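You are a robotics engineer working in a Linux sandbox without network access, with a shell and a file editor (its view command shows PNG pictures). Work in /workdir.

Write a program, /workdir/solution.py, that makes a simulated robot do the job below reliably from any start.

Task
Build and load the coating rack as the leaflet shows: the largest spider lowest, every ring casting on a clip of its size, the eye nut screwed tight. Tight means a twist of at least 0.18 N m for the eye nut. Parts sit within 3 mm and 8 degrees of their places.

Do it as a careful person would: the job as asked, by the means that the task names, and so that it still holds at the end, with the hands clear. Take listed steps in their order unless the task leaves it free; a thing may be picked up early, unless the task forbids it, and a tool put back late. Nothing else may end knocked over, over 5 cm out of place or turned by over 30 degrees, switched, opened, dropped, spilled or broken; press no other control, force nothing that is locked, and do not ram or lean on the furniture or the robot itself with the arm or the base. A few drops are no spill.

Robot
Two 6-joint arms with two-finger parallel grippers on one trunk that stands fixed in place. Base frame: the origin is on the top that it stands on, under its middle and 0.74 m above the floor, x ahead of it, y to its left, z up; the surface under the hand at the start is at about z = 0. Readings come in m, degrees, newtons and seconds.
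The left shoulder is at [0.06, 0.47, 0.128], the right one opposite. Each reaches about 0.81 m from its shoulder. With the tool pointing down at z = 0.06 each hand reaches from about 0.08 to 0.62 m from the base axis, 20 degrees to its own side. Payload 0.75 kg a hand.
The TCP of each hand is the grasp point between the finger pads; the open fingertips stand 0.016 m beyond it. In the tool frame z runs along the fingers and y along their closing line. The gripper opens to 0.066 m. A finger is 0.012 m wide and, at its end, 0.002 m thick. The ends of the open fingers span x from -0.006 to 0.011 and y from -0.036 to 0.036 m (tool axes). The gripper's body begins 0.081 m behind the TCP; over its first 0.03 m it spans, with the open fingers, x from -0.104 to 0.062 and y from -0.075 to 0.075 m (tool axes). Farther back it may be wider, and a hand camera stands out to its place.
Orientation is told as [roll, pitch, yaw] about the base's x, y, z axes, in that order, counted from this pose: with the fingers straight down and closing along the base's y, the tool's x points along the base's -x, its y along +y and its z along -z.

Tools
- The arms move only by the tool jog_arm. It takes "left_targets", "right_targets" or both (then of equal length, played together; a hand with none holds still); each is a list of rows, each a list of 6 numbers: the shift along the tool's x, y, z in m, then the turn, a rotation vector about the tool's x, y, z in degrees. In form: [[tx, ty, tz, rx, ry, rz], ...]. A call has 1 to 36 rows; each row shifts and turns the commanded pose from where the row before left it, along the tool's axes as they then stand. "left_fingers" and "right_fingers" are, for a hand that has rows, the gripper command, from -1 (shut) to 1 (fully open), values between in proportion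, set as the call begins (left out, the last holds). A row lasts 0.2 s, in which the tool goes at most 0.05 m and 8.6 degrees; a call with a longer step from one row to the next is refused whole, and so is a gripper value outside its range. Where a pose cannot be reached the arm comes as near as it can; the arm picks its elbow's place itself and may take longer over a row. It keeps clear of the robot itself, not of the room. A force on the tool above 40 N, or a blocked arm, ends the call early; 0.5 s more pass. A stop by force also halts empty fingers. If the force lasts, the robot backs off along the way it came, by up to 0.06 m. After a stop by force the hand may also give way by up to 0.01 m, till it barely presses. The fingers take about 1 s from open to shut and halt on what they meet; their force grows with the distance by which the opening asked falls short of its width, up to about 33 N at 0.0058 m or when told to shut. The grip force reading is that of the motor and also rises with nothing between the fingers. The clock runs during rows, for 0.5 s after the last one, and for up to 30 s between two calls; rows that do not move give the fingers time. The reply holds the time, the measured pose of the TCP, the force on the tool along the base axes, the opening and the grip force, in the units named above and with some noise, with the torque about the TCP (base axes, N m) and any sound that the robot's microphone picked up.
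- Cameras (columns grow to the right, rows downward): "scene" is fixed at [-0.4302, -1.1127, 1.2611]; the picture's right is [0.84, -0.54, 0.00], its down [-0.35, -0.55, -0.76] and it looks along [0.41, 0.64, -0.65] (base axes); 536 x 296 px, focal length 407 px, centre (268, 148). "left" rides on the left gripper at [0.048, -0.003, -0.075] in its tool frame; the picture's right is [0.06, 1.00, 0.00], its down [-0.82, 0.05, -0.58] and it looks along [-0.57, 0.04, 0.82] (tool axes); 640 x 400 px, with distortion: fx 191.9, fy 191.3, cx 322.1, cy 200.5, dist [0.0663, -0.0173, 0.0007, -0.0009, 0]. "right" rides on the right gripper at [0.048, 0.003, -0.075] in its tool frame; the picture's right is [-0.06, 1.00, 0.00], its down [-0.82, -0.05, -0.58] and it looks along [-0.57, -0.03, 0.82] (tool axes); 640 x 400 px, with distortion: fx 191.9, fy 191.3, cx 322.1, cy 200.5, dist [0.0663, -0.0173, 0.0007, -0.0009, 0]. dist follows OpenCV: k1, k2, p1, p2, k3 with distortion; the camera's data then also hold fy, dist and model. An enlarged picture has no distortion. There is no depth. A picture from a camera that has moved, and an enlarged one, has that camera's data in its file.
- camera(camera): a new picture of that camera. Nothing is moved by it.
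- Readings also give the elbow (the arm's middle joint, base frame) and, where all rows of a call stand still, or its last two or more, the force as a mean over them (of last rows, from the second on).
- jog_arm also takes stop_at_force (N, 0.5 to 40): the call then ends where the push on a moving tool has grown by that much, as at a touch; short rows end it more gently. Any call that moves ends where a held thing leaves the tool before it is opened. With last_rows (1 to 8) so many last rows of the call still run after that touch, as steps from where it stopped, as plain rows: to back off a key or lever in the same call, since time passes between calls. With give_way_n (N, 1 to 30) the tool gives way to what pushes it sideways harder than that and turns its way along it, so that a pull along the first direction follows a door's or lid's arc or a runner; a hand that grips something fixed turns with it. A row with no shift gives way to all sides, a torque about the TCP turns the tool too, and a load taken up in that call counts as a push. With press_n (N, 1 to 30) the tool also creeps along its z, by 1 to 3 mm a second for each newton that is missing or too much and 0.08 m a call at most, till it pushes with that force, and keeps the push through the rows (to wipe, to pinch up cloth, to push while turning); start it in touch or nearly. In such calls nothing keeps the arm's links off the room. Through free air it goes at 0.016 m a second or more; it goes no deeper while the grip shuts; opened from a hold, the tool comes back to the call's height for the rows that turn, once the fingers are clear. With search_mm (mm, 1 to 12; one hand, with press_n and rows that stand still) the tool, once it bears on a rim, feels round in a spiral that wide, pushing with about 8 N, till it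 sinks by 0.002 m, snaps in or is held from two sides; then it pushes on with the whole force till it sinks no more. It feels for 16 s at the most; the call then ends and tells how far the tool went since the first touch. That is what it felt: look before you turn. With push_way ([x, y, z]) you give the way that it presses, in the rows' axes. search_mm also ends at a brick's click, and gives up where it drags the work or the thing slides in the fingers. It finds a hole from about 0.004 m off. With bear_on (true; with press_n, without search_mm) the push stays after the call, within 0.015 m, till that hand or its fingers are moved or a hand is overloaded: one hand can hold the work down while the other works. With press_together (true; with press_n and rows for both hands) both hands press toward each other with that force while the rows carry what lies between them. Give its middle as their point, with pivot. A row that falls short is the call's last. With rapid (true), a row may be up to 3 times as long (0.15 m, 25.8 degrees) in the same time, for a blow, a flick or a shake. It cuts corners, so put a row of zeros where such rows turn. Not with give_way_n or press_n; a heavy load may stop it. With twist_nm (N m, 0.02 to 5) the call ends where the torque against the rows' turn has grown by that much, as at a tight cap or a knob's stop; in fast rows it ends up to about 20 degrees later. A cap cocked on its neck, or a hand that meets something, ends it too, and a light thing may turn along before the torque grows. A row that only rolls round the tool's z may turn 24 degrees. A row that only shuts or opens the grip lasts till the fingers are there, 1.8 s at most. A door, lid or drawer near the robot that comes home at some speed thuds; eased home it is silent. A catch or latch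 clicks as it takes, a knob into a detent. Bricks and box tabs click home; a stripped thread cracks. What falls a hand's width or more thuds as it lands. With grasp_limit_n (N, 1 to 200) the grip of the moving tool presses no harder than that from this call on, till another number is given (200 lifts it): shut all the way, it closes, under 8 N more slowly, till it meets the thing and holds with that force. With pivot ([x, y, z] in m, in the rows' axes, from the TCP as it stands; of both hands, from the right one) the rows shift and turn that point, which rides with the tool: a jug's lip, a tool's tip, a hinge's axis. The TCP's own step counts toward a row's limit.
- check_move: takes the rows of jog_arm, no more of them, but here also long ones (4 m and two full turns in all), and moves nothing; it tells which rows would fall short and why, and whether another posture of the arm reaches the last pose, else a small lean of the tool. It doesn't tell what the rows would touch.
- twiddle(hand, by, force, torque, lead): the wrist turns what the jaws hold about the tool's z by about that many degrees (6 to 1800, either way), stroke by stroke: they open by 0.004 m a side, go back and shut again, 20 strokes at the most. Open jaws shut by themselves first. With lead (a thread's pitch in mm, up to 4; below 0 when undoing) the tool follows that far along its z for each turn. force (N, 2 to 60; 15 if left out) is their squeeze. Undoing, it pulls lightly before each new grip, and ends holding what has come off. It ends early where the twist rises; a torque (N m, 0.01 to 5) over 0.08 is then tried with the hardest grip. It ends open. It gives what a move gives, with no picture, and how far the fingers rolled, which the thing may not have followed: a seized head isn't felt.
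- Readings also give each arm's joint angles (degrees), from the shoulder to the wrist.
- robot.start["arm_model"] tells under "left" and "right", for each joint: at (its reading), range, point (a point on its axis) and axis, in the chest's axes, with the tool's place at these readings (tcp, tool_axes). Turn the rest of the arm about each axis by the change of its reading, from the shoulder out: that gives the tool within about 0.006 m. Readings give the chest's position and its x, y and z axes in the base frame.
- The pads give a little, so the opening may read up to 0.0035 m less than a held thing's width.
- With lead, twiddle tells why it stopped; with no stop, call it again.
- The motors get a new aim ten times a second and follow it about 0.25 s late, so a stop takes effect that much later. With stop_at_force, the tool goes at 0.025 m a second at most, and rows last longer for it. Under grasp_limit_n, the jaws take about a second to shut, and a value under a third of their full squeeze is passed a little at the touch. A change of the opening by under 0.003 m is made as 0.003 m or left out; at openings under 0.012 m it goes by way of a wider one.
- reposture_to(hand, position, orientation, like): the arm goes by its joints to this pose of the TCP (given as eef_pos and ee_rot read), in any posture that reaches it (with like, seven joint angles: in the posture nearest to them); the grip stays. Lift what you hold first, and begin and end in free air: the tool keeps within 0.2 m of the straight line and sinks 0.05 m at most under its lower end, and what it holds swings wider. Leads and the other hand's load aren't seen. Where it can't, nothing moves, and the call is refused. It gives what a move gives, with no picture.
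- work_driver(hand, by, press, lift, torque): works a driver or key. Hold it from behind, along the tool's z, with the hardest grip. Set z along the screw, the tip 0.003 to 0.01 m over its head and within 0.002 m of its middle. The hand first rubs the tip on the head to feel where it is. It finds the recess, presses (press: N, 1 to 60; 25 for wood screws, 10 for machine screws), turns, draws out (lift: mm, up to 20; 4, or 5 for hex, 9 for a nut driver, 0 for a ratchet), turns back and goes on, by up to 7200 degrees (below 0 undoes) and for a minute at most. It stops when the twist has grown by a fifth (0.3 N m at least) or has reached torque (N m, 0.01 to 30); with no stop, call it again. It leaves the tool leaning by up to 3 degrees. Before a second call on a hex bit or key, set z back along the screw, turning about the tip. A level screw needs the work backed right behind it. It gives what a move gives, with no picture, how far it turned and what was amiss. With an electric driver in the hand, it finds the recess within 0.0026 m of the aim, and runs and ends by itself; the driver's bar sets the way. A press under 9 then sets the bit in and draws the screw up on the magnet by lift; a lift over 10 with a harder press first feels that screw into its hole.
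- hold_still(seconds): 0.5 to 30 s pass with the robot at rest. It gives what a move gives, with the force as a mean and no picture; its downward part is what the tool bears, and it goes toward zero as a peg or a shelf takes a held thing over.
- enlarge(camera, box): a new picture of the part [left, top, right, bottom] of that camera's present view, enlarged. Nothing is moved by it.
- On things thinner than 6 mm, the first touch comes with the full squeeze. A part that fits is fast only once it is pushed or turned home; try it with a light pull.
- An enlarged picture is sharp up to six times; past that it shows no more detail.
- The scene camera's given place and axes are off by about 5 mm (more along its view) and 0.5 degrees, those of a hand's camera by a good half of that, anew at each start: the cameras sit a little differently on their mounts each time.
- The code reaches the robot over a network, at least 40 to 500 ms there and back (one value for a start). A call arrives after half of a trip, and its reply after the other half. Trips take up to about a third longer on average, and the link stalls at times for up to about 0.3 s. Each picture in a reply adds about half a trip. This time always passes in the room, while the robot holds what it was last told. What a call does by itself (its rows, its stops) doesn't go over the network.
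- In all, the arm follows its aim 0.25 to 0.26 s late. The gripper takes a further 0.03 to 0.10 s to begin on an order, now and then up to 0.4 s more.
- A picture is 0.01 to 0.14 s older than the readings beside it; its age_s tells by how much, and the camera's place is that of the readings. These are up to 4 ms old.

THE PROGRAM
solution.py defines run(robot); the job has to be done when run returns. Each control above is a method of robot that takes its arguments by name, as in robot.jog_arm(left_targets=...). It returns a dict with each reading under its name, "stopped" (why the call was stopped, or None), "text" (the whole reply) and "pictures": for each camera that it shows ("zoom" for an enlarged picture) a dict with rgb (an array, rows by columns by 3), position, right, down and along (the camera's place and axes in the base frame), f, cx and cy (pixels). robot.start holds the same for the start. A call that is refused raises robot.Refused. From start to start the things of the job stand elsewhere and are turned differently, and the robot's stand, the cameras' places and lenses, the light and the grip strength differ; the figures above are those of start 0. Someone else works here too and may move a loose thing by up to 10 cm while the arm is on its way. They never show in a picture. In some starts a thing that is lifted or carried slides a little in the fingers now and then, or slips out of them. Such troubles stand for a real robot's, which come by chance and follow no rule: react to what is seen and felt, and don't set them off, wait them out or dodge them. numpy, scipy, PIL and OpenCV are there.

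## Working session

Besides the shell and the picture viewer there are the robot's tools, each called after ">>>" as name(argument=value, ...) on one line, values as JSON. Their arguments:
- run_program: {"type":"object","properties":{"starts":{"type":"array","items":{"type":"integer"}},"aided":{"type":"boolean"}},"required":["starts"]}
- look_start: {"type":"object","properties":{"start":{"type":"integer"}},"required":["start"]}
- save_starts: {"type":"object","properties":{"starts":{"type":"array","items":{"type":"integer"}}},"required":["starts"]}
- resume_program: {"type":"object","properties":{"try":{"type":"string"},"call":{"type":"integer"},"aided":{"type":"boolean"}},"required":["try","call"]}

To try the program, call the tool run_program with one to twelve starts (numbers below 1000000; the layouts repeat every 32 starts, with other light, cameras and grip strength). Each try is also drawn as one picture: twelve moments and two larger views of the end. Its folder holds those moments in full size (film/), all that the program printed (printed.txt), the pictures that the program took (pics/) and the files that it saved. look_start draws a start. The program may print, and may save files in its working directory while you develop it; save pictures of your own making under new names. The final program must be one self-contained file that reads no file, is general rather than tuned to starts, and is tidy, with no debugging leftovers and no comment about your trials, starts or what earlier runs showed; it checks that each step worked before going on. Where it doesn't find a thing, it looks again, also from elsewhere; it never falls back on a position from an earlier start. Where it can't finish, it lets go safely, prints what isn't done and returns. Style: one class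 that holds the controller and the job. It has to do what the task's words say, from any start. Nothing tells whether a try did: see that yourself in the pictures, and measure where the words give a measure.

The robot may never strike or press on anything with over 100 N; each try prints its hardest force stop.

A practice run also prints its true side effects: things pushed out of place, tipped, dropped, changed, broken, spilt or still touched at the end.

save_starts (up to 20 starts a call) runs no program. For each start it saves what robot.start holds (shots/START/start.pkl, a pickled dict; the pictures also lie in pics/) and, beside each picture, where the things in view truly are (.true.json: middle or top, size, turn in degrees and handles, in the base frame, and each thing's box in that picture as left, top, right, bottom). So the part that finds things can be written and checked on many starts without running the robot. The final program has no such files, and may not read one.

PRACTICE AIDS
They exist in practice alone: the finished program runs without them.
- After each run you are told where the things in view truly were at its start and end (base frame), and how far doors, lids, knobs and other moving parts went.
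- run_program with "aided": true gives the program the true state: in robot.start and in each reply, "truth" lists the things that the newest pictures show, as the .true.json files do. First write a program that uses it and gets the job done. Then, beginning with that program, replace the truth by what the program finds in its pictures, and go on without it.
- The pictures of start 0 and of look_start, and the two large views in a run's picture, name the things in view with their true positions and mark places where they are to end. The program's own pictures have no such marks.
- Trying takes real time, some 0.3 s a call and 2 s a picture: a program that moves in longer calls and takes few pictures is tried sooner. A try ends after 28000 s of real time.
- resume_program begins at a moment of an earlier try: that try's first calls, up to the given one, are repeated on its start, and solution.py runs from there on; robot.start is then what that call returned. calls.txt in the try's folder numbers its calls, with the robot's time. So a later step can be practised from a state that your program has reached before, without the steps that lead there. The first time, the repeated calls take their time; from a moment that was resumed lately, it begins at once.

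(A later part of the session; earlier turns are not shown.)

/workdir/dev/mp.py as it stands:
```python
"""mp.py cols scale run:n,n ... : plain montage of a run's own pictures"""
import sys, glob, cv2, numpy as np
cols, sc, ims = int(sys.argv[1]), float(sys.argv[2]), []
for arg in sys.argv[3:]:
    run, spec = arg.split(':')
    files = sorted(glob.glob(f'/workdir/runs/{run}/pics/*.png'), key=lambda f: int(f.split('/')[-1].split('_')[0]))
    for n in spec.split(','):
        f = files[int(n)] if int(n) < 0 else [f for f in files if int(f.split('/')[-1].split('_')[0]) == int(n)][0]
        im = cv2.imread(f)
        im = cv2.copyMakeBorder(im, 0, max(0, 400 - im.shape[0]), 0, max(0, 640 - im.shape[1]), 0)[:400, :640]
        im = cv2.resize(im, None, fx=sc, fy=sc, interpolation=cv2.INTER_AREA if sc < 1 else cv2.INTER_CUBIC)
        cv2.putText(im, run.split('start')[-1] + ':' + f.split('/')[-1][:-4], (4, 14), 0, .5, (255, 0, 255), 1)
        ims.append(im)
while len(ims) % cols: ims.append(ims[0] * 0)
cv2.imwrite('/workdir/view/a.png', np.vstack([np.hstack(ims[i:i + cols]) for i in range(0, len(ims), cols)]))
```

View /workdir/view/a.png

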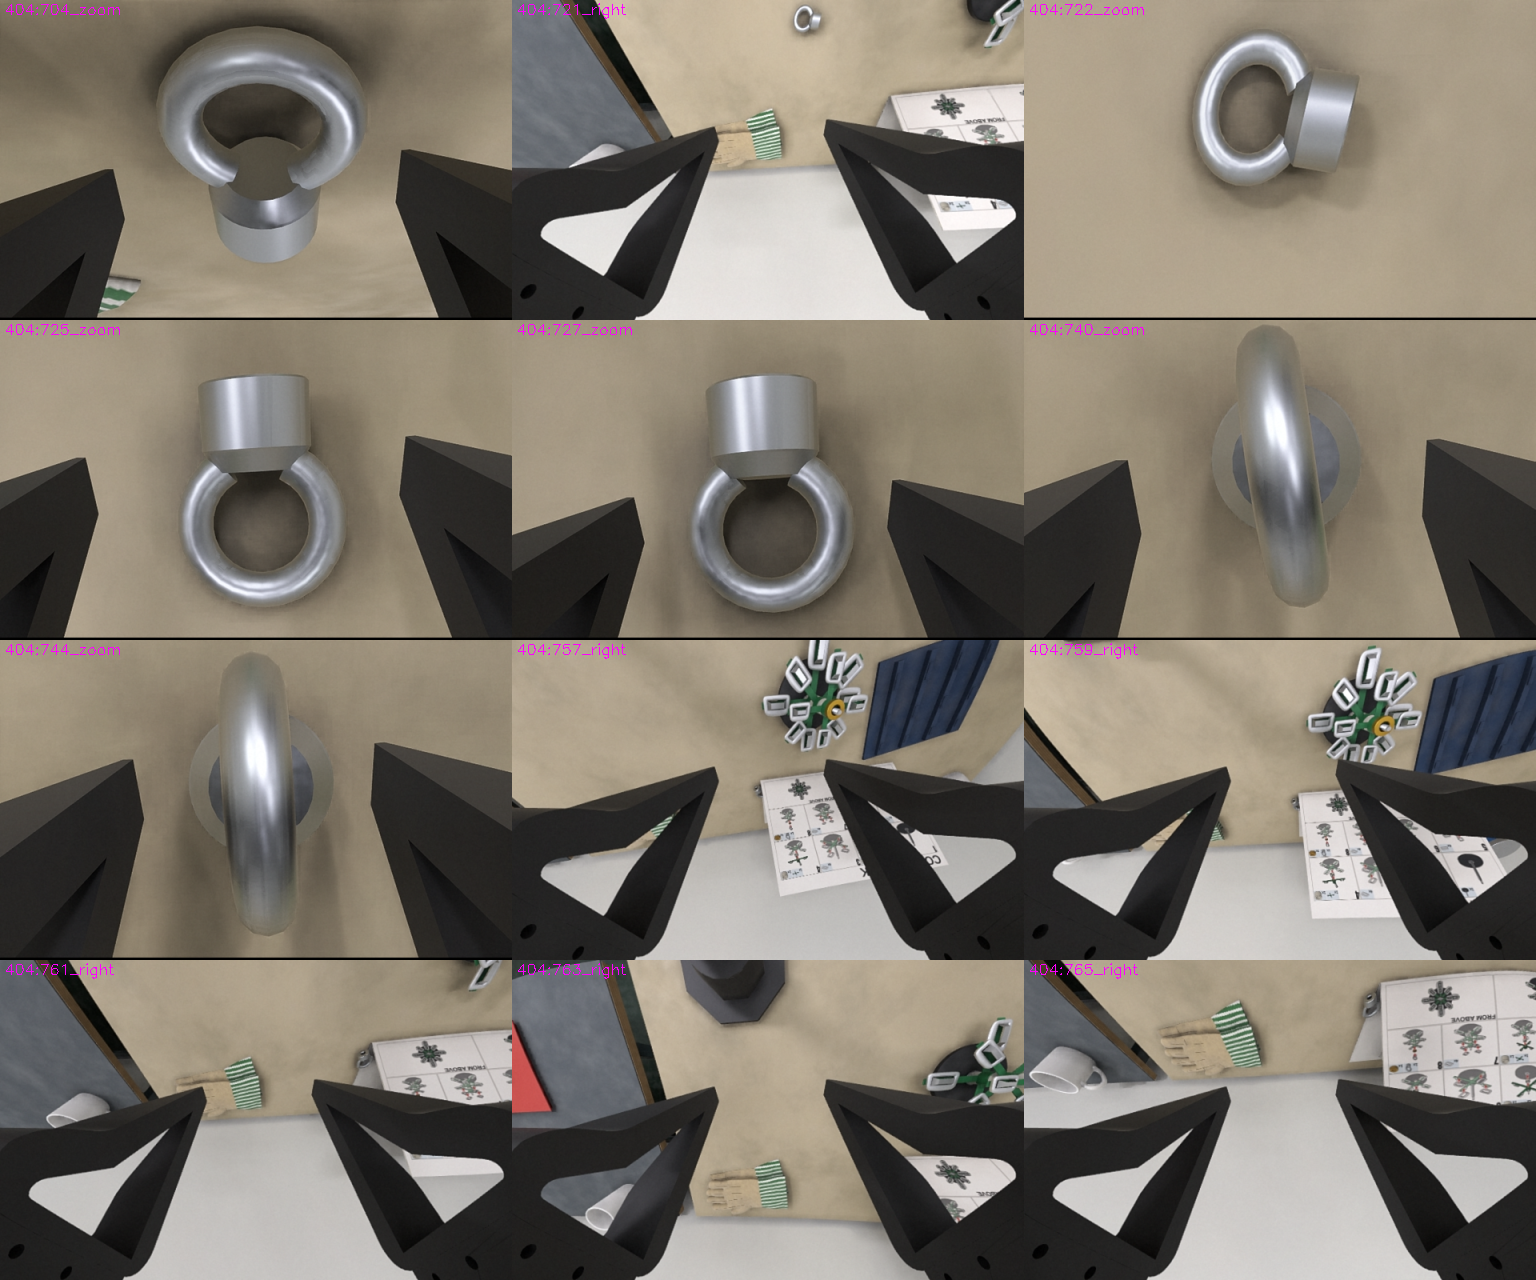

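```bash
cd /workdir/dev; python mp.py 3 0.8 $(for n in 400 401 402 403 405 406 407 408 409 410 411; do echo -n "069_start$n:-1 "; done)
```

```text
(no output)
```

View /workdir/view/a.png

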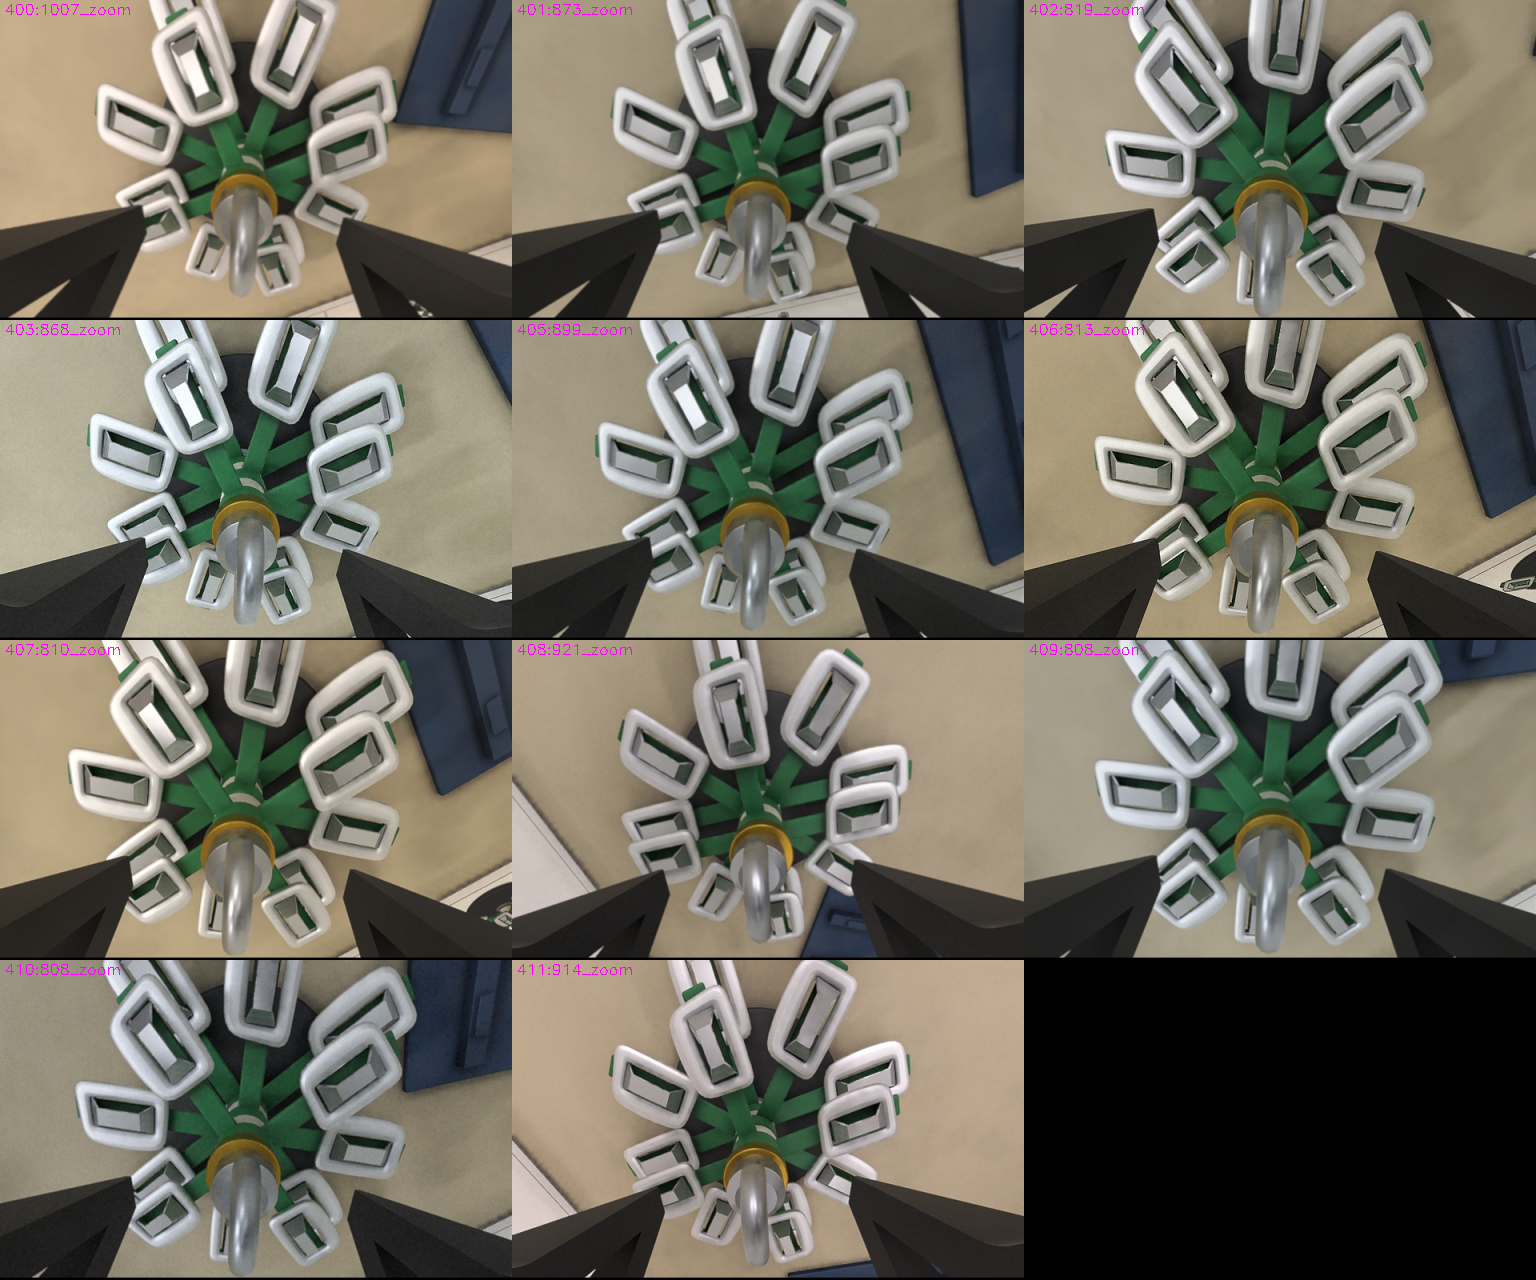

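```bash
cd /workdir; md5sum solution.py
```

```text
a6931b84c94cef0342641aac4118f8e9  solution.py
```

>>> run_program(starts=[412,413,414,415,416,417,418,419,420,421,422,423])

```text
start 412: the program ran to its end; ended at 1635 s after 918 calls; force stops 0; side effects: none; picture: runs/070_start412/film.png
truly, at the start (base frame, m): large spider middle [0.277, -0.279, 0.01], turned -49.0 degrees; large ring casting middle [0.159, 0.294, 0.023], turned 9.0 degrees; large ring casting middle [0.17, 0.228, 0.023], turned 9.0 degrees; large ring casting middle [0.181, 0.163, 0.023], turned 9.0 degrees; large ring casting middle [0.191, 0.098, 0.023], turned 9.0 degrees; spacer middle [0.429, -0.492, 0.008], turned 174.0 degrees; medium spider middle [0.27, -0.445, 0.01], turned -45.0 degrees; medium ring casting middle [0.236, 0.306, 0.023], turned 9.0 degrees; medium ring casting middle [0.247, 0.241, 0.023], turned 9.0 degrees; medium ring casting middle [0.258, 0.176, 0.023], turned 9.0 degrees; medium ring casting middle [0.268, 0.111, 0.023], turned 9.0 degrees; small spider middle [0.445, -0.255, 0.01], turned -45.0 degrees; small ring casting middle [0.303, 0.317, 0.023], turned 9.0 degrees; small ring casting middle [0.314, 0.252, 0.023], turned 9.0 degrees; small ring casting middle [0.325, 0.187, 0.023], turned 9.0 degrees; small ring casting middle [0.335, 0.122, 0.023], turned 9.0 degrees
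truly, at the end (base frame, m): spacer middle [0.31, -0.04, 0.062], turned -113.0 degrees; large spider middle [0.31, -0.04, 0.044], turned 88.0 degrees; large ring casting middle [0.311, 0.035, 0.039], turned 88.0 degrees; large ring casting middle [0.385, -0.041, 0.039], turned -2.0 degrees; large ring casting middle [0.31, -0.116, 0.039], turned -91.0 degrees; large ring casting middle [0.235, -0.039, 0.039], turned 178.0 degrees; spacer middle [0.31, -0.04, 0.098], turned 79.0 degrees; medium spider middle [0.31, -0.04, 0.08], turned 132.0 degrees; medium ring casting middle [0.352, -0.084, 0.075], turned -48.0 degrees; medium ring casting middle [0.265, -0.082, 0.075], turned -138.0 degrees; medium ring casting middle [0.268, 0.005, 0.075], turned 132.0 degrees; medium ring casting middle [0.355, 0.003, 0.075], turned 42.0 degrees; spacer middle [0.309, -0.04, 0.026], turned -107.0 degrees; small spider middle [0.31, -0.04, 0.116], turned -4.0 degrees; small ring casting middle [0.261, -0.037, 0.111], turned 175.0 degrees; small ring casting middle [0.313, 0.01, 0.111], turned 85.0 degrees
Trying again: the medium spider is not where it was.
The rack is built and loaded, its eye nut tight.

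start 413: the program ran to its end; ended at 1502 s after 799 calls; force stops 0; side effects: none; picture: runs/070_start413/film.png
truly, at the start (base frame, m): spacer middle [0.574, -0.283, 0.008], turned -112.0 degrees; large spider middle [0.285, -0.175, 0.01], turned -45.0 degrees; large ring casting middle [0.258, 0.486, 0.023], turned 9.0 degrees; large ring casting middle [0.268, 0.421, 0.023], turned 9.0 degrees; large ring casting middle [0.279, 0.356, 0.023], turned 9.0 degrees; large ring casting middle [0.289, 0.291, 0.023], turned 9.0 degrees; spacer middle [0.494, -0.331, 0.008], turned -81.0 degrees; medium spider middle [0.249, -0.374, 0.01], turned -67.0 degrees; medium ring casting middle [0.335, 0.499, 0.023], turned 9.0 degrees; medium ring casting middle [0.346, 0.433, 0.023], turned 9.0 degrees; medium ring casting middle [0.356, 0.368, 0.023], turned 9.0 degrees; medium ring casting middle [0.366, 0.303, 0.023], turned 9.0 degrees; spacer middle [0.419, -0.448, 0.008], turned -6.0 degrees; small spider middle [0.445, -0.155, 0.01], turned -45.0 degrees; small ring casting middle [0.402, 0.509, 0.023], turned 9.0 degrees; small ring casting middle [0.413, 0.444, 0.023], turned 9.0 degrees
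truly, at the end (base frame, m): spacer middle [0.31, 0.06, 0.098], turned -145.0 degrees; large spider middle [0.31, 0.059, 0.044], turned -92.0 degrees; large ring casting middle [0.385, 0.059, 0.039], turned -2.0 degrees; large ring casting middle [0.311, 0.134, 0.039], turned 88.0 degrees; large ring casting middle [0.235, 0.06, 0.039], turned 178.0 degrees; large ring casting middle [0.31, -0.016, 0.039], turned -92.0 degrees; spacer middle [0.31, 0.059, 0.062], turned 28.0 degrees; medium spider middle [0.31, 0.059, 0.08], turned 134.0 degrees; medium ring casting middle [0.266, 0.015, 0.075], turned -137.0 degrees; medium ring casting middle [0.354, 0.015, 0.075], turned -47.0 degrees; medium ring casting middle [0.354, 0.103, 0.075], turned 44.0 degrees; medium ring casting middle [0.266, 0.103, 0.075], turned 133.0 degrees; spacer middle [0.31, 0.06, 0.026], turned -61.0 degrees; small spider middle [0.31, 0.059, 0.116], turned -3.0 degrees; small ring casting middle [0.259, 0.061, 0.111], turned 177.0 degrees; small ring casting middle [0.36, 0.057, 0.111], turned -4.0 degrees
The rack is built and loaded, its eye nut tight.

start 414: the program ran to its end; ended at 1774 s after 871 calls; force stops 0; side effects: none; picture: runs/070_start414/film.png
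truly, at the start (base frame, m): spacer middle [0.417, -0.193, 0.008], turned -86.0 degrees; large spider middle [0.285, -0.075, 0.01], turned -45.0 degrees; large ring casting middle [0.213, 0.571, 0.023], turned 14.0 degrees; large ring casting middle [0.228, 0.507, 0.023], turned 14.0 degrees; large ring casting middle [0.244, 0.442, 0.023], turned 14.0 degrees; large ring casting middle [0.26, 0.378, 0.023], turned 14.0 degrees; spacer middle [0.428, -0.357, 0.008], turned 12.0 degrees; medium spider middle [0.208, -0.274, 0.01], turned -64.0 degrees; medium ring casting middle [0.288, 0.589, 0.023], turned 14.0 degrees; medium ring casting middle [0.304, 0.525, 0.023], turned 14.0 degrees; medium ring casting middle [0.32, 0.461, 0.023], turned 14.0 degrees; medium ring casting middle [0.335, 0.397, 0.023], turned 14.0 degrees; spacer middle [0.372, -0.358, 0.008], turned -164.0 degrees; small spider middle [0.445, -0.055, 0.01], turned -45.0 degrees; small ring casting middle [0.355, 0.605, 0.023], turned 14.0 degrees; small ring casting middle [0.37, 0.541, 0.023], turned 14.0 degrees
truly, at the end (base frame, m): spacer middle [0.311, 0.16, 0.098], turned -92.0 degrees; large spider middle [0.311, 0.159, 0.044], turned -1.0 degrees; large ring casting middle [0.386, 0.16, 0.039], turned -1.0 degrees; large ring casting middle [0.311, 0.235, 0.039], turned 88.0 degrees; large ring casting middle [0.236, 0.159, 0.039], turned 179.0 degrees; large ring casting middle [0.311, 0.084, 0.039], turned -91.0 degrees; spacer middle [0.311, 0.16, 0.026], turned 48.0 degrees; medium spider middle [0.311, 0.159, 0.08], turned -137.0 degrees; medium ring casting middle [0.355, 0.115, 0.075], turned -47.0 degrees; medium ring casting middle [0.355, 0.203, 0.075], turned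 42.0 degrees; medium ring casting middle [0.267, 0.115, 0.075], turned -137.0 degrees; medium ring casting middle [0.267, 0.204, 0.075], turned 133.0 degrees; spacer middle [0.311, 0.16, 0.062], turned 167.0 degrees; small spider middle [0.311, 0.159, 0.116], turned -93.0 degrees; small ring casting middle [0.309, 0.108, 0.111], turned -92.0 degrees; small ring casting middle [0.361, 0.157, 0.111], turned -3.0 degrees
Trying again: the spacer is not where it was.
The rack is built and loaded, its eye nut tight.

start 415: the program ran to its end; ended at 1551 s after 848 calls; force stops 0; side effects: none; picture: runs/070_start415/film.png
truly, at the start (base frame, m): spacer middle [0.467, -0.047, 0.008], turned -80.0 degrees; large spider middle [0.285, -0.075, 0.01], turned -45.0 degrees; large ring casting middle [0.265, 0.533, 0.023], turned 6.0 degrees; large ring casting middle [0.273, 0.468, 0.023], turned 6.0 degrees; large ring casting middle [0.28, 0.402, 0.023], turned 6.0 degrees; large ring casting middle [0.287, 0.336, 0.023], turned 6.0 degrees; spacer middle [0.39, -0.247, 0.008], turned -93.0 degrees; medium spider middle [0.196, -0.276, 0.01], turned -55.0 degrees; medium ring casting middle [0.343, 0.542, 0.023], turned 6.0 degrees; medium ring casting middle [0.35, 0.476, 0.023], turned 6.0 degrees; medium ring casting middle [0.357, 0.41, 0.023], turned 6.0 degrees; medium ring casting middle [0.365, 0.345, 0.023], turned 6.0 degrees; spacer middle [0.405, -0.293, 0.008], turned -156.0 degrees; small spider middle [0.587, -0.071, 0.01], turned -67.0 degrees; small ring casting middle [0.411, 0.549, 0.023], turned 6.0 degrees; small ring casting middle [0.418, 0.483, 0.023], turned 6.0 degrees
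truly, at the end (base frame, m): spacer middle [0.31, 0.16, 0.026], turned -168.0 degrees; large spider middle [0.31, 0.16, 0.044], turned -1.0 degrees; large ring casting middle [0.385, 0.161, 0.039], turned -1.0 degrees; large ring casting middle [0.309, 0.235, 0.039], turned 89.0 degrees; large ring casting middle [0.235, 0.159, 0.039], turned 179.0 degrees; large ring casting middle [0.311, 0.085, 0.039], turned -91.0 degrees; spacer middle [0.31, 0.16, 0.062], turned 112.0 degrees; medium spider middle [0.31, 0.16, 0.08], turned -135.0 degrees; medium ring casting middle [0.355, 0.117, 0.075], turned -46.0 degrees; medium ring casting middle [0.354, 0.204, 0.075], turned 44.0 degrees; medium ring casting middle [0.267, 0.116, 0.075], turned -136.0 degrees; medium ring casting middle [0.266, 0.203, 0.075], turned 134.0 degrees; spacer middle [0.31, 0.16, 0.098], turned -169.0 degrees; small spider middle [0.31, 0.16, 0.116], turned -3.0 degrees; small ring casting middle [0.259, 0.162, 0.111], turned 177.0 degrees; small ring casting middle [0.308, 0.11, 0.111], turned -94.0 degrees
The rack is built and loaded, its eye nut tight.

start 416: the program ran to its end; ended at 1648 s after 897 calls; force stops 0; side effects: none; picture: runs/070_start416/film.png
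truly, at the start (base frame, m): spacer middle [0.45, -0.172, 0.008], turned -62.0 degrees; large spider middle [0.22, -0.088, 0.01], turned -36.0 degrees; large ring casting middle [0.206, 0.498, 0.023], turned 5.0 degrees; large ring casting middle [0.212, 0.432, 0.023], turned 5.0 degrees; large ring casting middle [0.218, 0.366, 0.023], turned 5.0 degrees; large ring casting middle [0.224, 0.3, 0.023], turned 5.0 degrees; spacer middle [0.423, -0.246, 0.008], turned 51.0 degrees; medium spider middle [0.198, -0.274, 0.01], turned -69.0 degrees; medium ring casting middle [0.283, 0.504, 0.023], turned 5.0 degrees; medium ring casting middle [0.289, 0.439, 0.023], turned 5.0 degrees; medium ring casting middle [0.295, 0.373, 0.023], turned 5.0 degrees; medium ring casting middle [0.301, 0.307, 0.023], turned 5.0 degrees; spacer middle [0.435, -0.303, 0.008], turned -62.0 degrees; small spider middle [0.405, -0.039, 0.01], turned -24.0 degrees; small ring casting middle [0.351, 0.51, 0.023], turned 5.0 degrees; small ring casting middle [0.357, 0.445, 0.023], turned 5.0 degrees
truly, at the end (base frame, m): spacer middle [0.31, 0.16, 0.098], turned 57.0 degrees; large spider middle [0.31, 0.16, 0.044], turned 89.0 degrees; large ring casting middle [0.31, 0.235, 0.039], turned 88.0 degrees; large ring casting middle [0.235, 0.16, 0.039], turned 178.0 degrees; large ring casting middle [0.31, 0.085, 0.039], turned -91.0 degrees; large ring casting middle [0.385, 0.159, 0.039], turned -1.0 degrees; spacer middle [0.31, 0.16, 0.062], turned 46.0 degrees; medium spider middle [0.31, 0.16, 0.08], turned 43.0 degrees; medium ring casting middle [0.266, 0.116, 0.075], turned -137.0 degrees; medium ring casting middle [0.354, 0.116, 0.075], turned -47.0 degrees; medium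 ring casting middle [0.354, 0.203, 0.075], turned 43.0 degrees; medium ring casting middle [0.266, 0.204, 0.075], turned 133.0 degrees; spacer middle [0.311, 0.159, 0.026], turned 64.0 degrees; small spider middle [0.31, 0.16, 0.116], turned -3.0 degrees; small ring casting middle [0.312, 0.21, 0.111], turned 87.0 degrees; small ring casting middle [0.309, 0.11, 0.111], turned -93.0 degrees
The rack is built and loaded, its eye nut tight.

start 417: the program ran to its end; ended at 1448 s after 787 calls; force stops 0; side effects: none; picture: runs/070_start417/film.png
truly, at the start (base frame, m): spacer middle [0.601, -0.206, 0.008], turned -52.0 degrees; large spider middle [0.285, -0.175, 0.01], turned -45.0 degrees; large ring casting middle [0.21, 0.464, 0.023], turned 5.0 degrees; large ring casting middle [0.215, 0.398, 0.023], turned 5.0 degrees; large ring casting middle [0.221, 0.332, 0.023], turned 5.0 degrees; large ring casting middle [0.227, 0.266, 0.023], turned 5.0 degrees; spacer middle [0.426, -0.416, 0.008], turned 50.0 degrees; medium spider middle [0.267, -0.35, 0.01], turned -48.0 degrees; medium ring casting middle [0.287, 0.47, 0.023], turned 5.0 degrees; medium ring casting middle [0.293, 0.405, 0.023], turned 5.0 degrees; medium ring casting middle [0.299, 0.339, 0.023], turned 5.0 degrees; medium ring casting middle [0.305, 0.273, 0.023], turned 5.0 degrees; spacer middle [0.49, -0.434, 0.008], turned 146.0 degrees; small spider middle [0.445, -0.155, 0.01], turned -45.0 degrees; small ring casting middle [0.355, 0.476, 0.023], turned 5.0 degrees; small ring casting middle [0.361, 0.41, 0.023], turned 5.0 degrees
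truly, at the end (base frame, m): spacer middle [0.311, 0.059, 0.098], turned -16.0 degrees; large spider middle [0.31, 0.059, 0.044], turned 90.0 degrees; large ring casting middle [0.386, 0.061, 0.039], turned 0.0 degrees; large ring casting middle [0.308, 0.135, 0.039], turned 90.0 degrees; large ring casting middle [0.313, -0.016, 0.039], turned -90.0 degrees; large ring casting middle [0.236, 0.057, 0.039], turned 179.0 degrees; spacer middle [0.311, 0.059, 0.026], turned -12.0 degrees; medium spider middle [0.31, 0.06, 0.08], turned 133.0 degrees; medium ring casting middle [0.355, 0.103, 0.075], turned 43.0 degrees; medium ring casting middle [0.267, 0.104, 0.075], turned 133.0 degrees; medium ring casting middle [0.354, 0.015, 0.075], turned -47.0 degrees; medium ring casting middle [0.266, 0.017, 0.075], turned -138.0 degrees; spacer middle [0.31, 0.06, 0.062], turned -62.0 degrees; small spider middle [0.311, 0.06, 0.116], turned -3.0 degrees; small ring casting middle [0.261, 0.061, 0.111], turned 176.0 degrees; small ring casting middle [0.31, 0.009, 0.111], turned -93.0 degrees
Trying again: the spacer is not where it was.
The rack is built and loaded, its eye nut tight.

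start 418: the program ran to its end; ended at 1944 s after 942 calls; force stops 0; side effects: none; picture: runs/070_start418/film.png
truly, at the start (base frame, m): spacer middle [0.437, -0.401, 0.008], turned -100.0 degrees; large spider middle [0.285, -0.275, 0.01], turned -45.0 degrees; large ring casting middle [0.116, 0.269, 0.023], turned 31.0 degrees; large ring casting middle [0.15, 0.213, 0.023], turned 31.0 degrees; large ring casting middle [0.184, 0.156, 0.023], turned 31.0 degrees; large ring casting middle [0.218, 0.099, 0.023], turned 31.0 degrees; spacer middle [0.465, -0.447, 0.008], turned -64.0 degrees; medium spider middle [0.26, -0.487, 0.01], turned -59.0 degrees; medium ring casting middle [0.183, 0.309, 0.023], turned 31.0 degrees; medium ring casting middle [0.217, 0.253, 0.023], turned 31.0 degrees; medium ring casting middle [0.251, 0.196, 0.023], turned 31.0 degrees; medium ring casting middle [0.285, 0.139, 0.023], turned 31.0 degrees; spacer middle [0.427, -0.547, 0.008], turned -128.0 degrees; small spider middle [0.444, -0.255, 0.01], turned -45.0 degrees; small ring casting middle [0.241, 0.344, 0.023], turned 31.0 degrees; small ring casting middle [0.275, 0.287, 0.023], turned 31.0 degrees
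truly, at the end (base frame, m): spacer middle [0.31, -0.039, 0.062], turned -167.0 degrees; large spider middle [0.31, -0.04, 0.044], turned 179.0 degrees; large ring casting middle [0.31, 0.035, 0.039], turned 88.0 degrees; large ring casting middle [0.385, -0.04, 0.039], turned -2.0 degrees; large ring casting middle [0.31, -0.114, 0.039], turned -92.0 degrees; large ring casting middle [0.235, -0.039, 0.039], turned 178.0 degrees; spacer middle [0.311, -0.04, 0.098], turned -59.0 degrees; medium spider middle [0.31, -0.039, 0.08], turned 133.0 degrees; medium ring casting middle [0.267, 0.005, 0.075], turned 132.0 degrees; medium ring casting middle [0.355, 0.004, 0.075], turned 42.0 degrees; medium ring casting middle [0.353, -0.083, 0.075], turned -47.0 degrees; medium ring casting middle [0.266, -0.082, 0.075], turned -138.0 degrees; spacer middle [0.31, -0.04, 0.026], turned -179.0 degrees; small spider middle [0.31, -0.04, 0.116], turned 86.0 degrees; small ring casting middle [0.313, 0.01, 0.111], turned 86.0 degrees; small ring casting middle [0.36, -0.042, 0.111], turned -4.0 degrees
Trying again: the right arm was stopped on its way.
Trying again: the fingers do not get down round the lying nut.
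Trying again: the fingers do not get down round the lying nut.
The rack is built and loaded, its eye nut tight.

start 419: the program ran to its end; ended at 1510 s after 815 calls; force stops 0; side effects: none; picture: runs/070_start419/film.png
truly, at the start (base frame, m): spacer middle [0.473, -0.285, 0.008], turned -92.0 degrees; large spider middle [0.285, -0.175, 0.01], turned -45.0 degrees; large ring casting middle [0.231, 0.406, 0.023], turned 11.0 degrees; large ring casting middle [0.244, 0.342, 0.023], turned 11.0 degrees; large ring casting middle [0.257, 0.277, 0.023], turned 11.0 degrees; large ring casting middle [0.27, 0.212, 0.023], turned 11.0 degrees; spacer middle [0.462, -0.329, 0.008], turned 169.0 degrees; medium spider middle [0.27, -0.345, 0.01], turned -45.0 degrees; medium ring casting middle [0.308, 0.421, 0.023], turned 11.0 degrees; medium ring casting middle [0.321, 0.357, 0.023], turned 11.0 degrees; medium ring casting middle [0.334, 0.292, 0.023], turned 11.0 degrees; medium ring casting middle [0.347, 0.227, 0.023], turned 11.0 degrees; spacer middle [0.445, -0.414, 0.008], turned 60.0 degrees; small spider middle [0.445, -0.155, 0.01], turned -45.0 degrees; small ring casting middle [0.375, 0.435, 0.023], turned 11.0 degrees; small ring casting middle [0.388, 0.37, 0.023], turned 11.0 degrees
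truly, at the end (base frame, m): spacer middle [0.31, 0.059, 0.098], turned -154.0 degrees; large spider middle [0.31, 0.06, 0.044], turned 89.0 degrees; large ring casting middle [0.385, 0.06, 0.039], turned -2.0 degrees; large ring casting middle [0.31, -0.016, 0.039], turned -91.0 degrees; large ring casting middle [0.235, 0.06, 0.039], turned 178.0 degrees; large ring casting middle [0.31, 0.134, 0.039], turned 88.0 degrees; spacer middle [0.31, 0.06, 0.062], turned -136.0 degrees; medium spider middle [0.31, 0.06, 0.08], turned 133.0 degrees; medium ring casting middle [0.353, 0.015, 0.075], turned -47.0 degrees; medium ring casting middle [0.354, 0.103, 0.075], turned 42.0 degrees; medium ring casting middle [0.265, 0.016, 0.075], turned -137.0 degrees; medium ring casting middle [0.267, 0.104, 0.075], turned 132.0 degrees; spacer middle [0.311, 0.059, 0.026], turned -25.0 degrees; small spider middle [0.31, 0.06, 0.116], turned -4.0 degrees; small ring casting middle [0.36, 0.057, 0.111], turned -5.0 degrees; small ring casting middle [0.312, 0.11, 0.111], turned 87.0 degrees
Trying again: the spacer is not where it was.
The rack is built and loaded, its eye nut tight.

start 420: the program ran to its end; ended at 1869 s after 906 calls; force stops 0; side effects: none; picture: runs/070_start420/film.png
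truly, at the start (base frame, m): spacer middle [0.437, -0.488, 0.008], turned -90.0 degrees; large spider middle [0.285, -0.375, 0.01], turned -45.0 degrees; large ring casting middle [0.132, 0.214, 0.023], turned 28.0 degrees; large ring casting middle [0.163, 0.156, 0.023], turned 28.0 degrees; large ring casting middle [0.193, 0.097, 0.023], turned 28.0 degrees; large ring casting middle [0.224, 0.039, 0.023], turned 28.0 degrees; spacer middle [0.439, -0.538, 0.008], turned -79.0 degrees; medium spider middle [0.27, -0.545, 0.01], turned -45.0 degrees; medium ring casting middle [0.201, 0.25, 0.023], turned 28.0 degrees; medium ring casting middle [0.232, 0.192, 0.023], turned 28.0 degrees; medium ring casting middle [0.263, 0.133, 0.023], turned 28.0 degrees; medium ring casting middle [0.293, 0.075, 0.023], turned 28.0 degrees; spacer middle [0.472, -0.61, 0.008], turned 11.0 degrees; small spider middle [0.475, -0.352, 0.01], turned -43.0 degrees; small ring casting middle [0.261, 0.282, 0.023], turned 28.0 degrees; small ring casting middle [0.292, 0.223, 0.023], turned 28.0 degrees
truly, at the end (base frame, m): spacer middle [0.31, -0.14, 0.098], turned 87.0 degrees; large spider middle [0.31, -0.139, 0.044], turned 88.0 degrees; large ring casting middle [0.311, -0.064, 0.039], turned 87.0 degrees; large ring casting middle [0.309, -0.215, 0.039], turned -92.0 degrees; large ring casting middle [0.385, -0.14, 0.039], turned -2.0 degrees; large ring casting middle [0.235, -0.139, 0.039], turned 178.0 degrees; spacer middle [0.31, -0.14, 0.062], turned -164.0 degrees; medium spider middle [0.31, -0.139, 0.08], turned 132.0 degrees; medium ring casting middle [0.355, -0.097, 0.075], turned 42.0 degrees; medium ring casting middle [0.353, -0.184, 0.075], turned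 -47.0 degrees; medium ring casting middle [0.267, -0.094, 0.075], turned 131.0 degrees; medium ring casting middle [0.266, -0.182, 0.075], turned -138.0 degrees; spacer middle [0.31, -0.139, 0.026], turned 63.0 degrees; small spider middle [0.31, -0.139, 0.116], turned -4.0 degrees; small ring casting middle [0.308, -0.19, 0.111], turned -93.0 degrees; small ring casting middle [0.312, -0.09, 0.111], turned 85.0 degrees
The rack is built and loaded, its eye nut tight.

start 421: the program ran to its end; ended at 1755 s after 825 calls; force stops 0; side effects: none; picture: runs/070_start421/film.png
truly, at the start (base frame, m): spacer middle [0.438, -0.493, 0.008], turned 179.0 degrees; large spider middle [0.285, -0.275, 0.01], turned -45.0 degrees; large ring casting middle [0.189, 0.218, 0.023], turned 13.0 degrees; large ring casting middle [0.204, 0.154, 0.023], turned 13.0 degrees; large ring casting middle [0.219, 0.09, 0.023], turned 13.0 degrees; spacer middle [0.465, -0.376, 0.008], turned -87.0 degrees; medium spider middle [0.27, -0.445, 0.01], turned -45.0 degrees; medium ring casting middle [0.25, 0.3, 0.023], turned 13.0 degrees; medium ring casting middle [0.265, 0.236, 0.023], turned 13.0 degrees; medium ring casting middle [0.28, 0.172, 0.023], turned 13.0 degrees; medium ring casting middle [0.295, 0.107, 0.023], turned 13.0 degrees; spacer middle [0.453, -0.55, 0.008], turned 163.0 degrees; small spider middle [0.521, -0.242, 0.01], turned -38.0 degrees; small ring casting middle [0.316, 0.316, 0.023], turned 13.0 degrees; small ring casting middle [0.331, 0.251, 0.023], turned 13.0 degrees; small ring casting middle [0.346, 0.187, 0.023], turned 13.0 degrees
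truly, at the end (base frame, m): spacer middle [0.31, -0.04, 0.062], turned -69.0 degrees; large spider middle [0.31, -0.04, 0.044], turned 179.0 degrees; large ring casting middle [0.235, -0.041, 0.039], turned 179.0 degrees; large ring casting middle [0.385, -0.04, 0.039], turned -2.0 degrees; large ring casting middle [0.309, 0.034, 0.039], turned 88.0 degrees; large ring casting middle [0.31, -0.115, 0.039], turned -92.0 degrees; spacer middle [0.31, -0.041, 0.098], turned 28.0 degrees; medium spider middle [0.31, -0.04, 0.08], turned -137.0 degrees; medium ring casting middle [0.354, 0.004, 0.075], turned 43.0 degrees; medium ring casting middle [0.266, 0.004, 0.075], turned 132.0 degrees; medium ring casting middle [0.353, -0.085, 0.075], turned -47.0 degrees; medium ring casting middle [0.266, -0.084, 0.075], turned -137.0 degrees; spacer middle [0.31, -0.04, 0.026], turned 94.0 degrees; small spider middle [0.31, -0.04, 0.116], turned -4.0 degrees; small ring casting middle [0.26, -0.039, 0.111], turned 177.0 degrees; small ring casting middle [0.308, -0.091, 0.111], turned -93.0 degrees
The rack is built and loaded, its eye nut tight.

start 422: the program ran to its end; ended at 1607 s after 891 calls; force stops 0; side effects: none; picture: runs/070_start422/film.png
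truly, at the start (base frame, m): spacer middle [0.395, -0.397, 0.008], turned -75.0 degrees; large spider middle [0.277, -0.281, 0.01], turned -52.0 degrees; large ring casting middle [0.221, 0.367, 0.023], turned -25.0 degrees; large ring casting middle [0.193, 0.307, 0.023], turned -25.0 degrees; large ring casting middle [0.165, 0.247, 0.023], turned -25.0 degrees; large ring casting middle [0.136, 0.188, 0.023], turned -25.0 degrees; spacer middle [0.478, -0.553, 0.008], turned -178.0 degrees; medium spider middle [0.254, -0.553, 0.01], turned -109.0 degrees; medium ring casting middle [0.292, 0.333, 0.023], turned -25.0 degrees; medium ring casting middle [0.263, 0.273, 0.023], turned -25.0 degrees; medium ring casting middle [0.235, 0.214, 0.023], turned -25.0 degrees; medium ring casting middle [0.207, 0.154, 0.023], turned -25.0 degrees; spacer middle [0.577, -0.384, 0.008], turned -19.0 degrees; small spider middle [0.445, -0.255, 0.01], turned -45.0 degrees; small ring casting middle [0.353, 0.304, 0.023], turned -25.0 degrees; small ring casting middle [0.325, 0.244, 0.023], turned -25.0 degrees
truly, at the end (base frame, m): spacer middle [0.309, -0.04, 0.026], turned -167.0 degrees; large spider middle [0.31, -0.04, 0.044], turned 179.0 degrees; large ring casting middle [0.31, 0.036, 0.039], turned 88.0 degrees; large ring casting middle [0.235, -0.04, 0.039], turned 179.0 degrees; large ring casting middle [0.385, -0.04, 0.039], turned -1.0 degrees; large ring casting middle [0.31, -0.115, 0.039], turned -92.0 degrees; spacer middle [0.31, -0.041, 0.062], turned -33.0 degrees; medium spider middle [0.31, -0.04, 0.08], turned 132.0 degrees; medium ring casting middle [0.352, -0.085, 0.075], turned -49.0 degrees; medium ring casting middle [0.356, 0.002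, 0.075], turned 42.0 degrees; medium ring casting middle [0.268, 0.004, 0.075], turned 132.0 degrees; medium ring casting middle [0.265, -0.083, 0.075], turned -138.0 degrees; spacer middle [0.31, -0.041, 0.098], turned -33.0 degrees; small spider middle [0.31, -0.04, 0.116], turned -3.0 degrees; small ring casting middle [0.312, 0.01, 0.111], turned 86.0 degrees; small ring casting middle [0.259, -0.039, 0.111], turned 177.0 degrees
Trying again: the spacer is not where it was.
The rack is built and loaded, its eye nut tight.

start 423: the program ran to its end; ended at 1697 s after 908 calls; force stops 0; side effects: none; picture: runs/070_start423/film.png
truly, at the start (base frame, m): spacer middle [0.411, -0.5, 0.008], turned -77.0 degrees; large spider middle [0.285, -0.375, 0.01], turned -45.0 degrees; large ring casting middle [0.128, 0.227, 0.023], turned -3.0 degrees; large ring casting middle [0.124, 0.161, 0.023], turned -3.0 degrees; large ring casting middle [0.121, 0.096, 0.023], turned -3.0 degrees; large ring casting middle [0.117, 0.03, 0.023], turned -3.0 degrees; spacer middle [0.466, -0.587, 0.008], turned -82.0 degrees; medium spider middle [0.241, -0.528, 0.01], turned -52.0 degrees; medium ring casting middle [0.206, 0.223, 0.023], turned -3.0 degrees; medium ring casting middle [0.202, 0.157, 0.023], turned -3.0 degrees; medium ring casting middle [0.198, 0.091, 0.023], turned -3.0 degrees; medium ring casting middle [0.195, 0.025, 0.023], turned -3.0 degrees; spacer middle [0.439, -0.629, 0.008], turned -95.0 degrees; small spider middle [0.445, -0.355, 0.01], turned -45.0 degrees; small ring casting middle [0.27, 0.153, 0.023], turned -3.0 degrees; small ring casting middle [0.266, 0.087, 0.023], turned -3.0 degrees
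truly, at the end (base frame, m): spacer middle [0.31, -0.14, 0.098], turned 75.0 degrees; large spider middle [0.31, -0.14, 0.044], turned 88.0 degrees; large ring casting middle [0.311, -0.065, 0.039], turned 87.0 degrees; large ring casting middle [0.385, -0.141, 0.039], turned -3.0 degrees; large ring casting middle [0.309, -0.215, 0.039], turned -92.0 degrees; large ring casting middle [0.235, -0.138, 0.039], turned 178.0 degrees; spacer middle [0.31, -0.14, 0.062], turned 175.0 degrees; medium spider middle [0.31, -0.139, 0.08], turned -48.0 degrees; medium ring casting middle [0.268, -0.094, 0.075], turned 131.0 degrees; medium ring casting middle [0.352, -0.185, 0.075], turned -50.0 degrees; medium ring casting middle [0.265, -0.181, 0.075], turned -139.0 degrees; medium ring casting middle [0.356, -0.097, 0.075], turned 42.0 degrees; spacer middle [0.31, -0.14, 0.026], turned -33.0 degrees; small spider middle [0.31, -0.139, 0.116], turned 86.0 degrees; small ring casting middle [0.36, -0.142, 0.111], turned -4.0 degrees; small ring casting middle [0.311, -0.089, 0.111], turned 85.0 degrees
Trying again: the right arm was stopped on its way.
Trying again: the spacer does not go down the post.
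Trying again: the spacer does not go down the post.
The rack is built and loaded, its eye nut tight.
```

```bash
cd /workdir/dev; python mp.py 3 0.8 $(for n in $(seq 412 423); do echo -n "070_start$n:-1 "; done); cd ..; md5sum solution.py runs/069_start400/solution.py runs/070_start423/solution.py; awk 'length>119' solution.py | wc -l; grep -n -E "^(import|from|class|def run)" solution.py; grep -n -i -E "open\(|pickle|truth|debug|todo|start [0-9]|trial|earlier run" solution.py; python - <<'E'
import ast,re
s=open('/workdir/solution.py').read(); t=ast.parse(s)
names={n.name for n in ast.walk(t) if isinstance(n,ast.FunctionDef)}|{x.id for n in t.body if isinstance(n,ast.Assign) for tg in n.targets for x in ast.walk(tg) if isinstance(x,ast.Name)}
print('unused:',[n for n in names if len(re.findall(r'\b'+n+r'\b',s))<2 and n!='__init__'])
E
grep -h -E "Trying|slipped" runs/069_*/printed.txt runs/070_*/printed.txt | sort | uniq -c
```

```text
a6931b84c94cef0342641aac4118f8e9  solution.py
a6931b84c94cef0342641aac4118f8e9  runs/069_start400/solution.py
a6931b84c94cef0342641aac4118f8e9  runs/070_start423/solution.py
0
7:import itertools
8:from contextlib import contextmanager
9:from types import SimpleNamespace
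11:import cv2
12:import numpy as np
13:from numpy.linalg import inv, norm
14:from scipy.ndimage import gaussian_filter1d, grey_closing, maximum_filter
15:from scipy.spatial.distance import cdist
16:from scipy.spatial.transform import Rotation
630:class RackBuilder:
1822:def run(robot):
unused: []
      2 Trying again: no further nut is to be found.
      1 Trying again: the collar is not where it was.
      1 Trying again: the eye nut does not go onto its stud.
      2 Trying again: the fingers do not get down round the lying nut.
      1 Trying again: the large spider is not where it was.
      1 Trying again: the left arm was stopped on its way.
      1 Trying again: the medium spider is not where it was.
      5 Trying again: the right arm was stopped on its way.
      2 Trying again: the spacer does not go down the post.
      5 Trying again: the spacer is not where it was.
```

View /workdir/view/a.png

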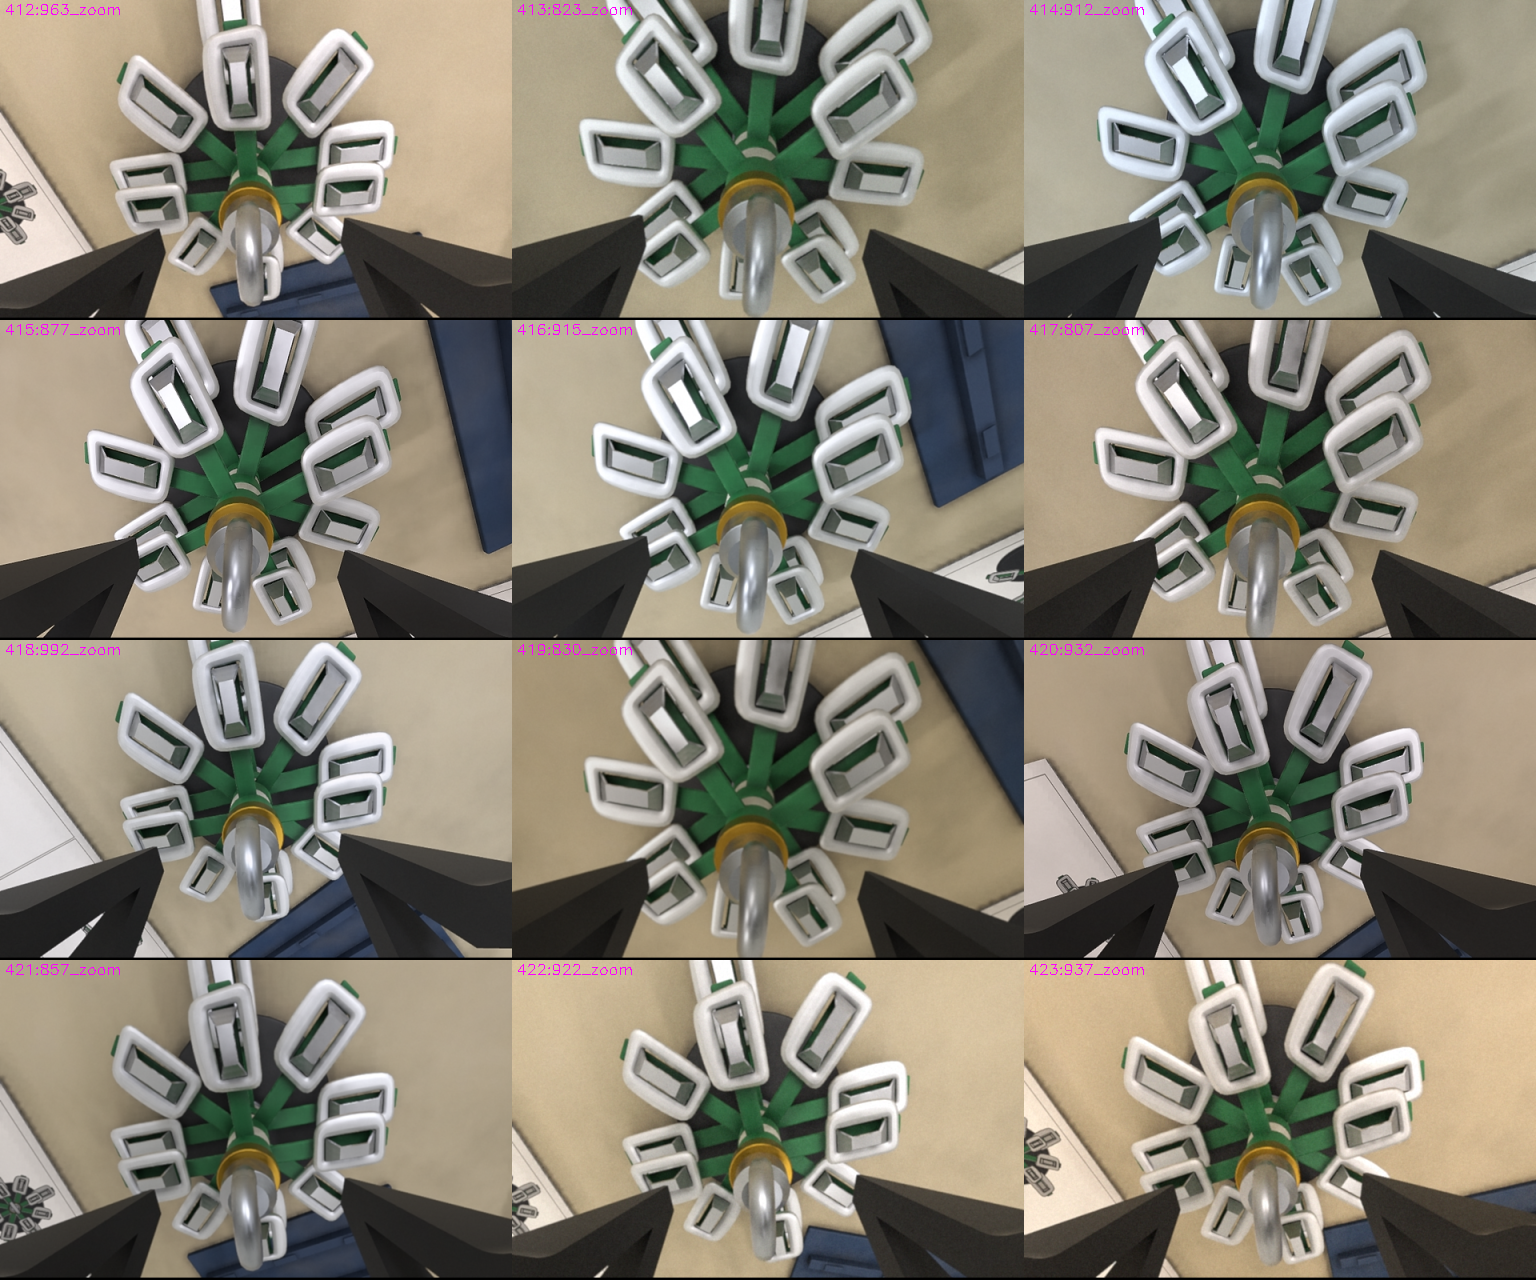

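```bash
cd /workdir/dev; python - <<'E' > /tmp/spec
import glob,os
for run in ('069_start400','070_start418','070_start423'):
    fs=sorted((int(os.path.basename(f).split('_')[0]),os.path.basename(f)) for f in glob.glob(f'/workdir/runs/{run}/pics/*.png'))
    ks=[k for k,(n,f) in enumerate(fs) if 'zoom' not in f and k>3]
    late=[k for k in ks if all('zoom' in fs[j][1] for j in range(max(0,k-3),k)) and fs[k][0]>105]
    import sys; print(run,[fs[k][1] for k in ks if fs[k][0]>85],file=sys.stderr)
    k=late[0]
    print(f'{run}:'+','.join(str(fs[j][0]) for j in (k-1,k,k+1)),end=' ')
E
cat /tmp/spec; python mp.py 3 0.8 $(cat /tmp/spec)
```

```text
069_start400:114,119,120 070_start418:111,113,114 070_start423:108,112,113 069_start400 ['086_left.png', '101_left.png', '119_right.png', '129_right.png', '709_right.png']
070_start418 ['087_left.png', '104_right.png', '113_right.png', '120_right.png', '575_right.png']
070_start423 ['097_right.png', '112_right.png', '118_right.png', '336_right.png']
```

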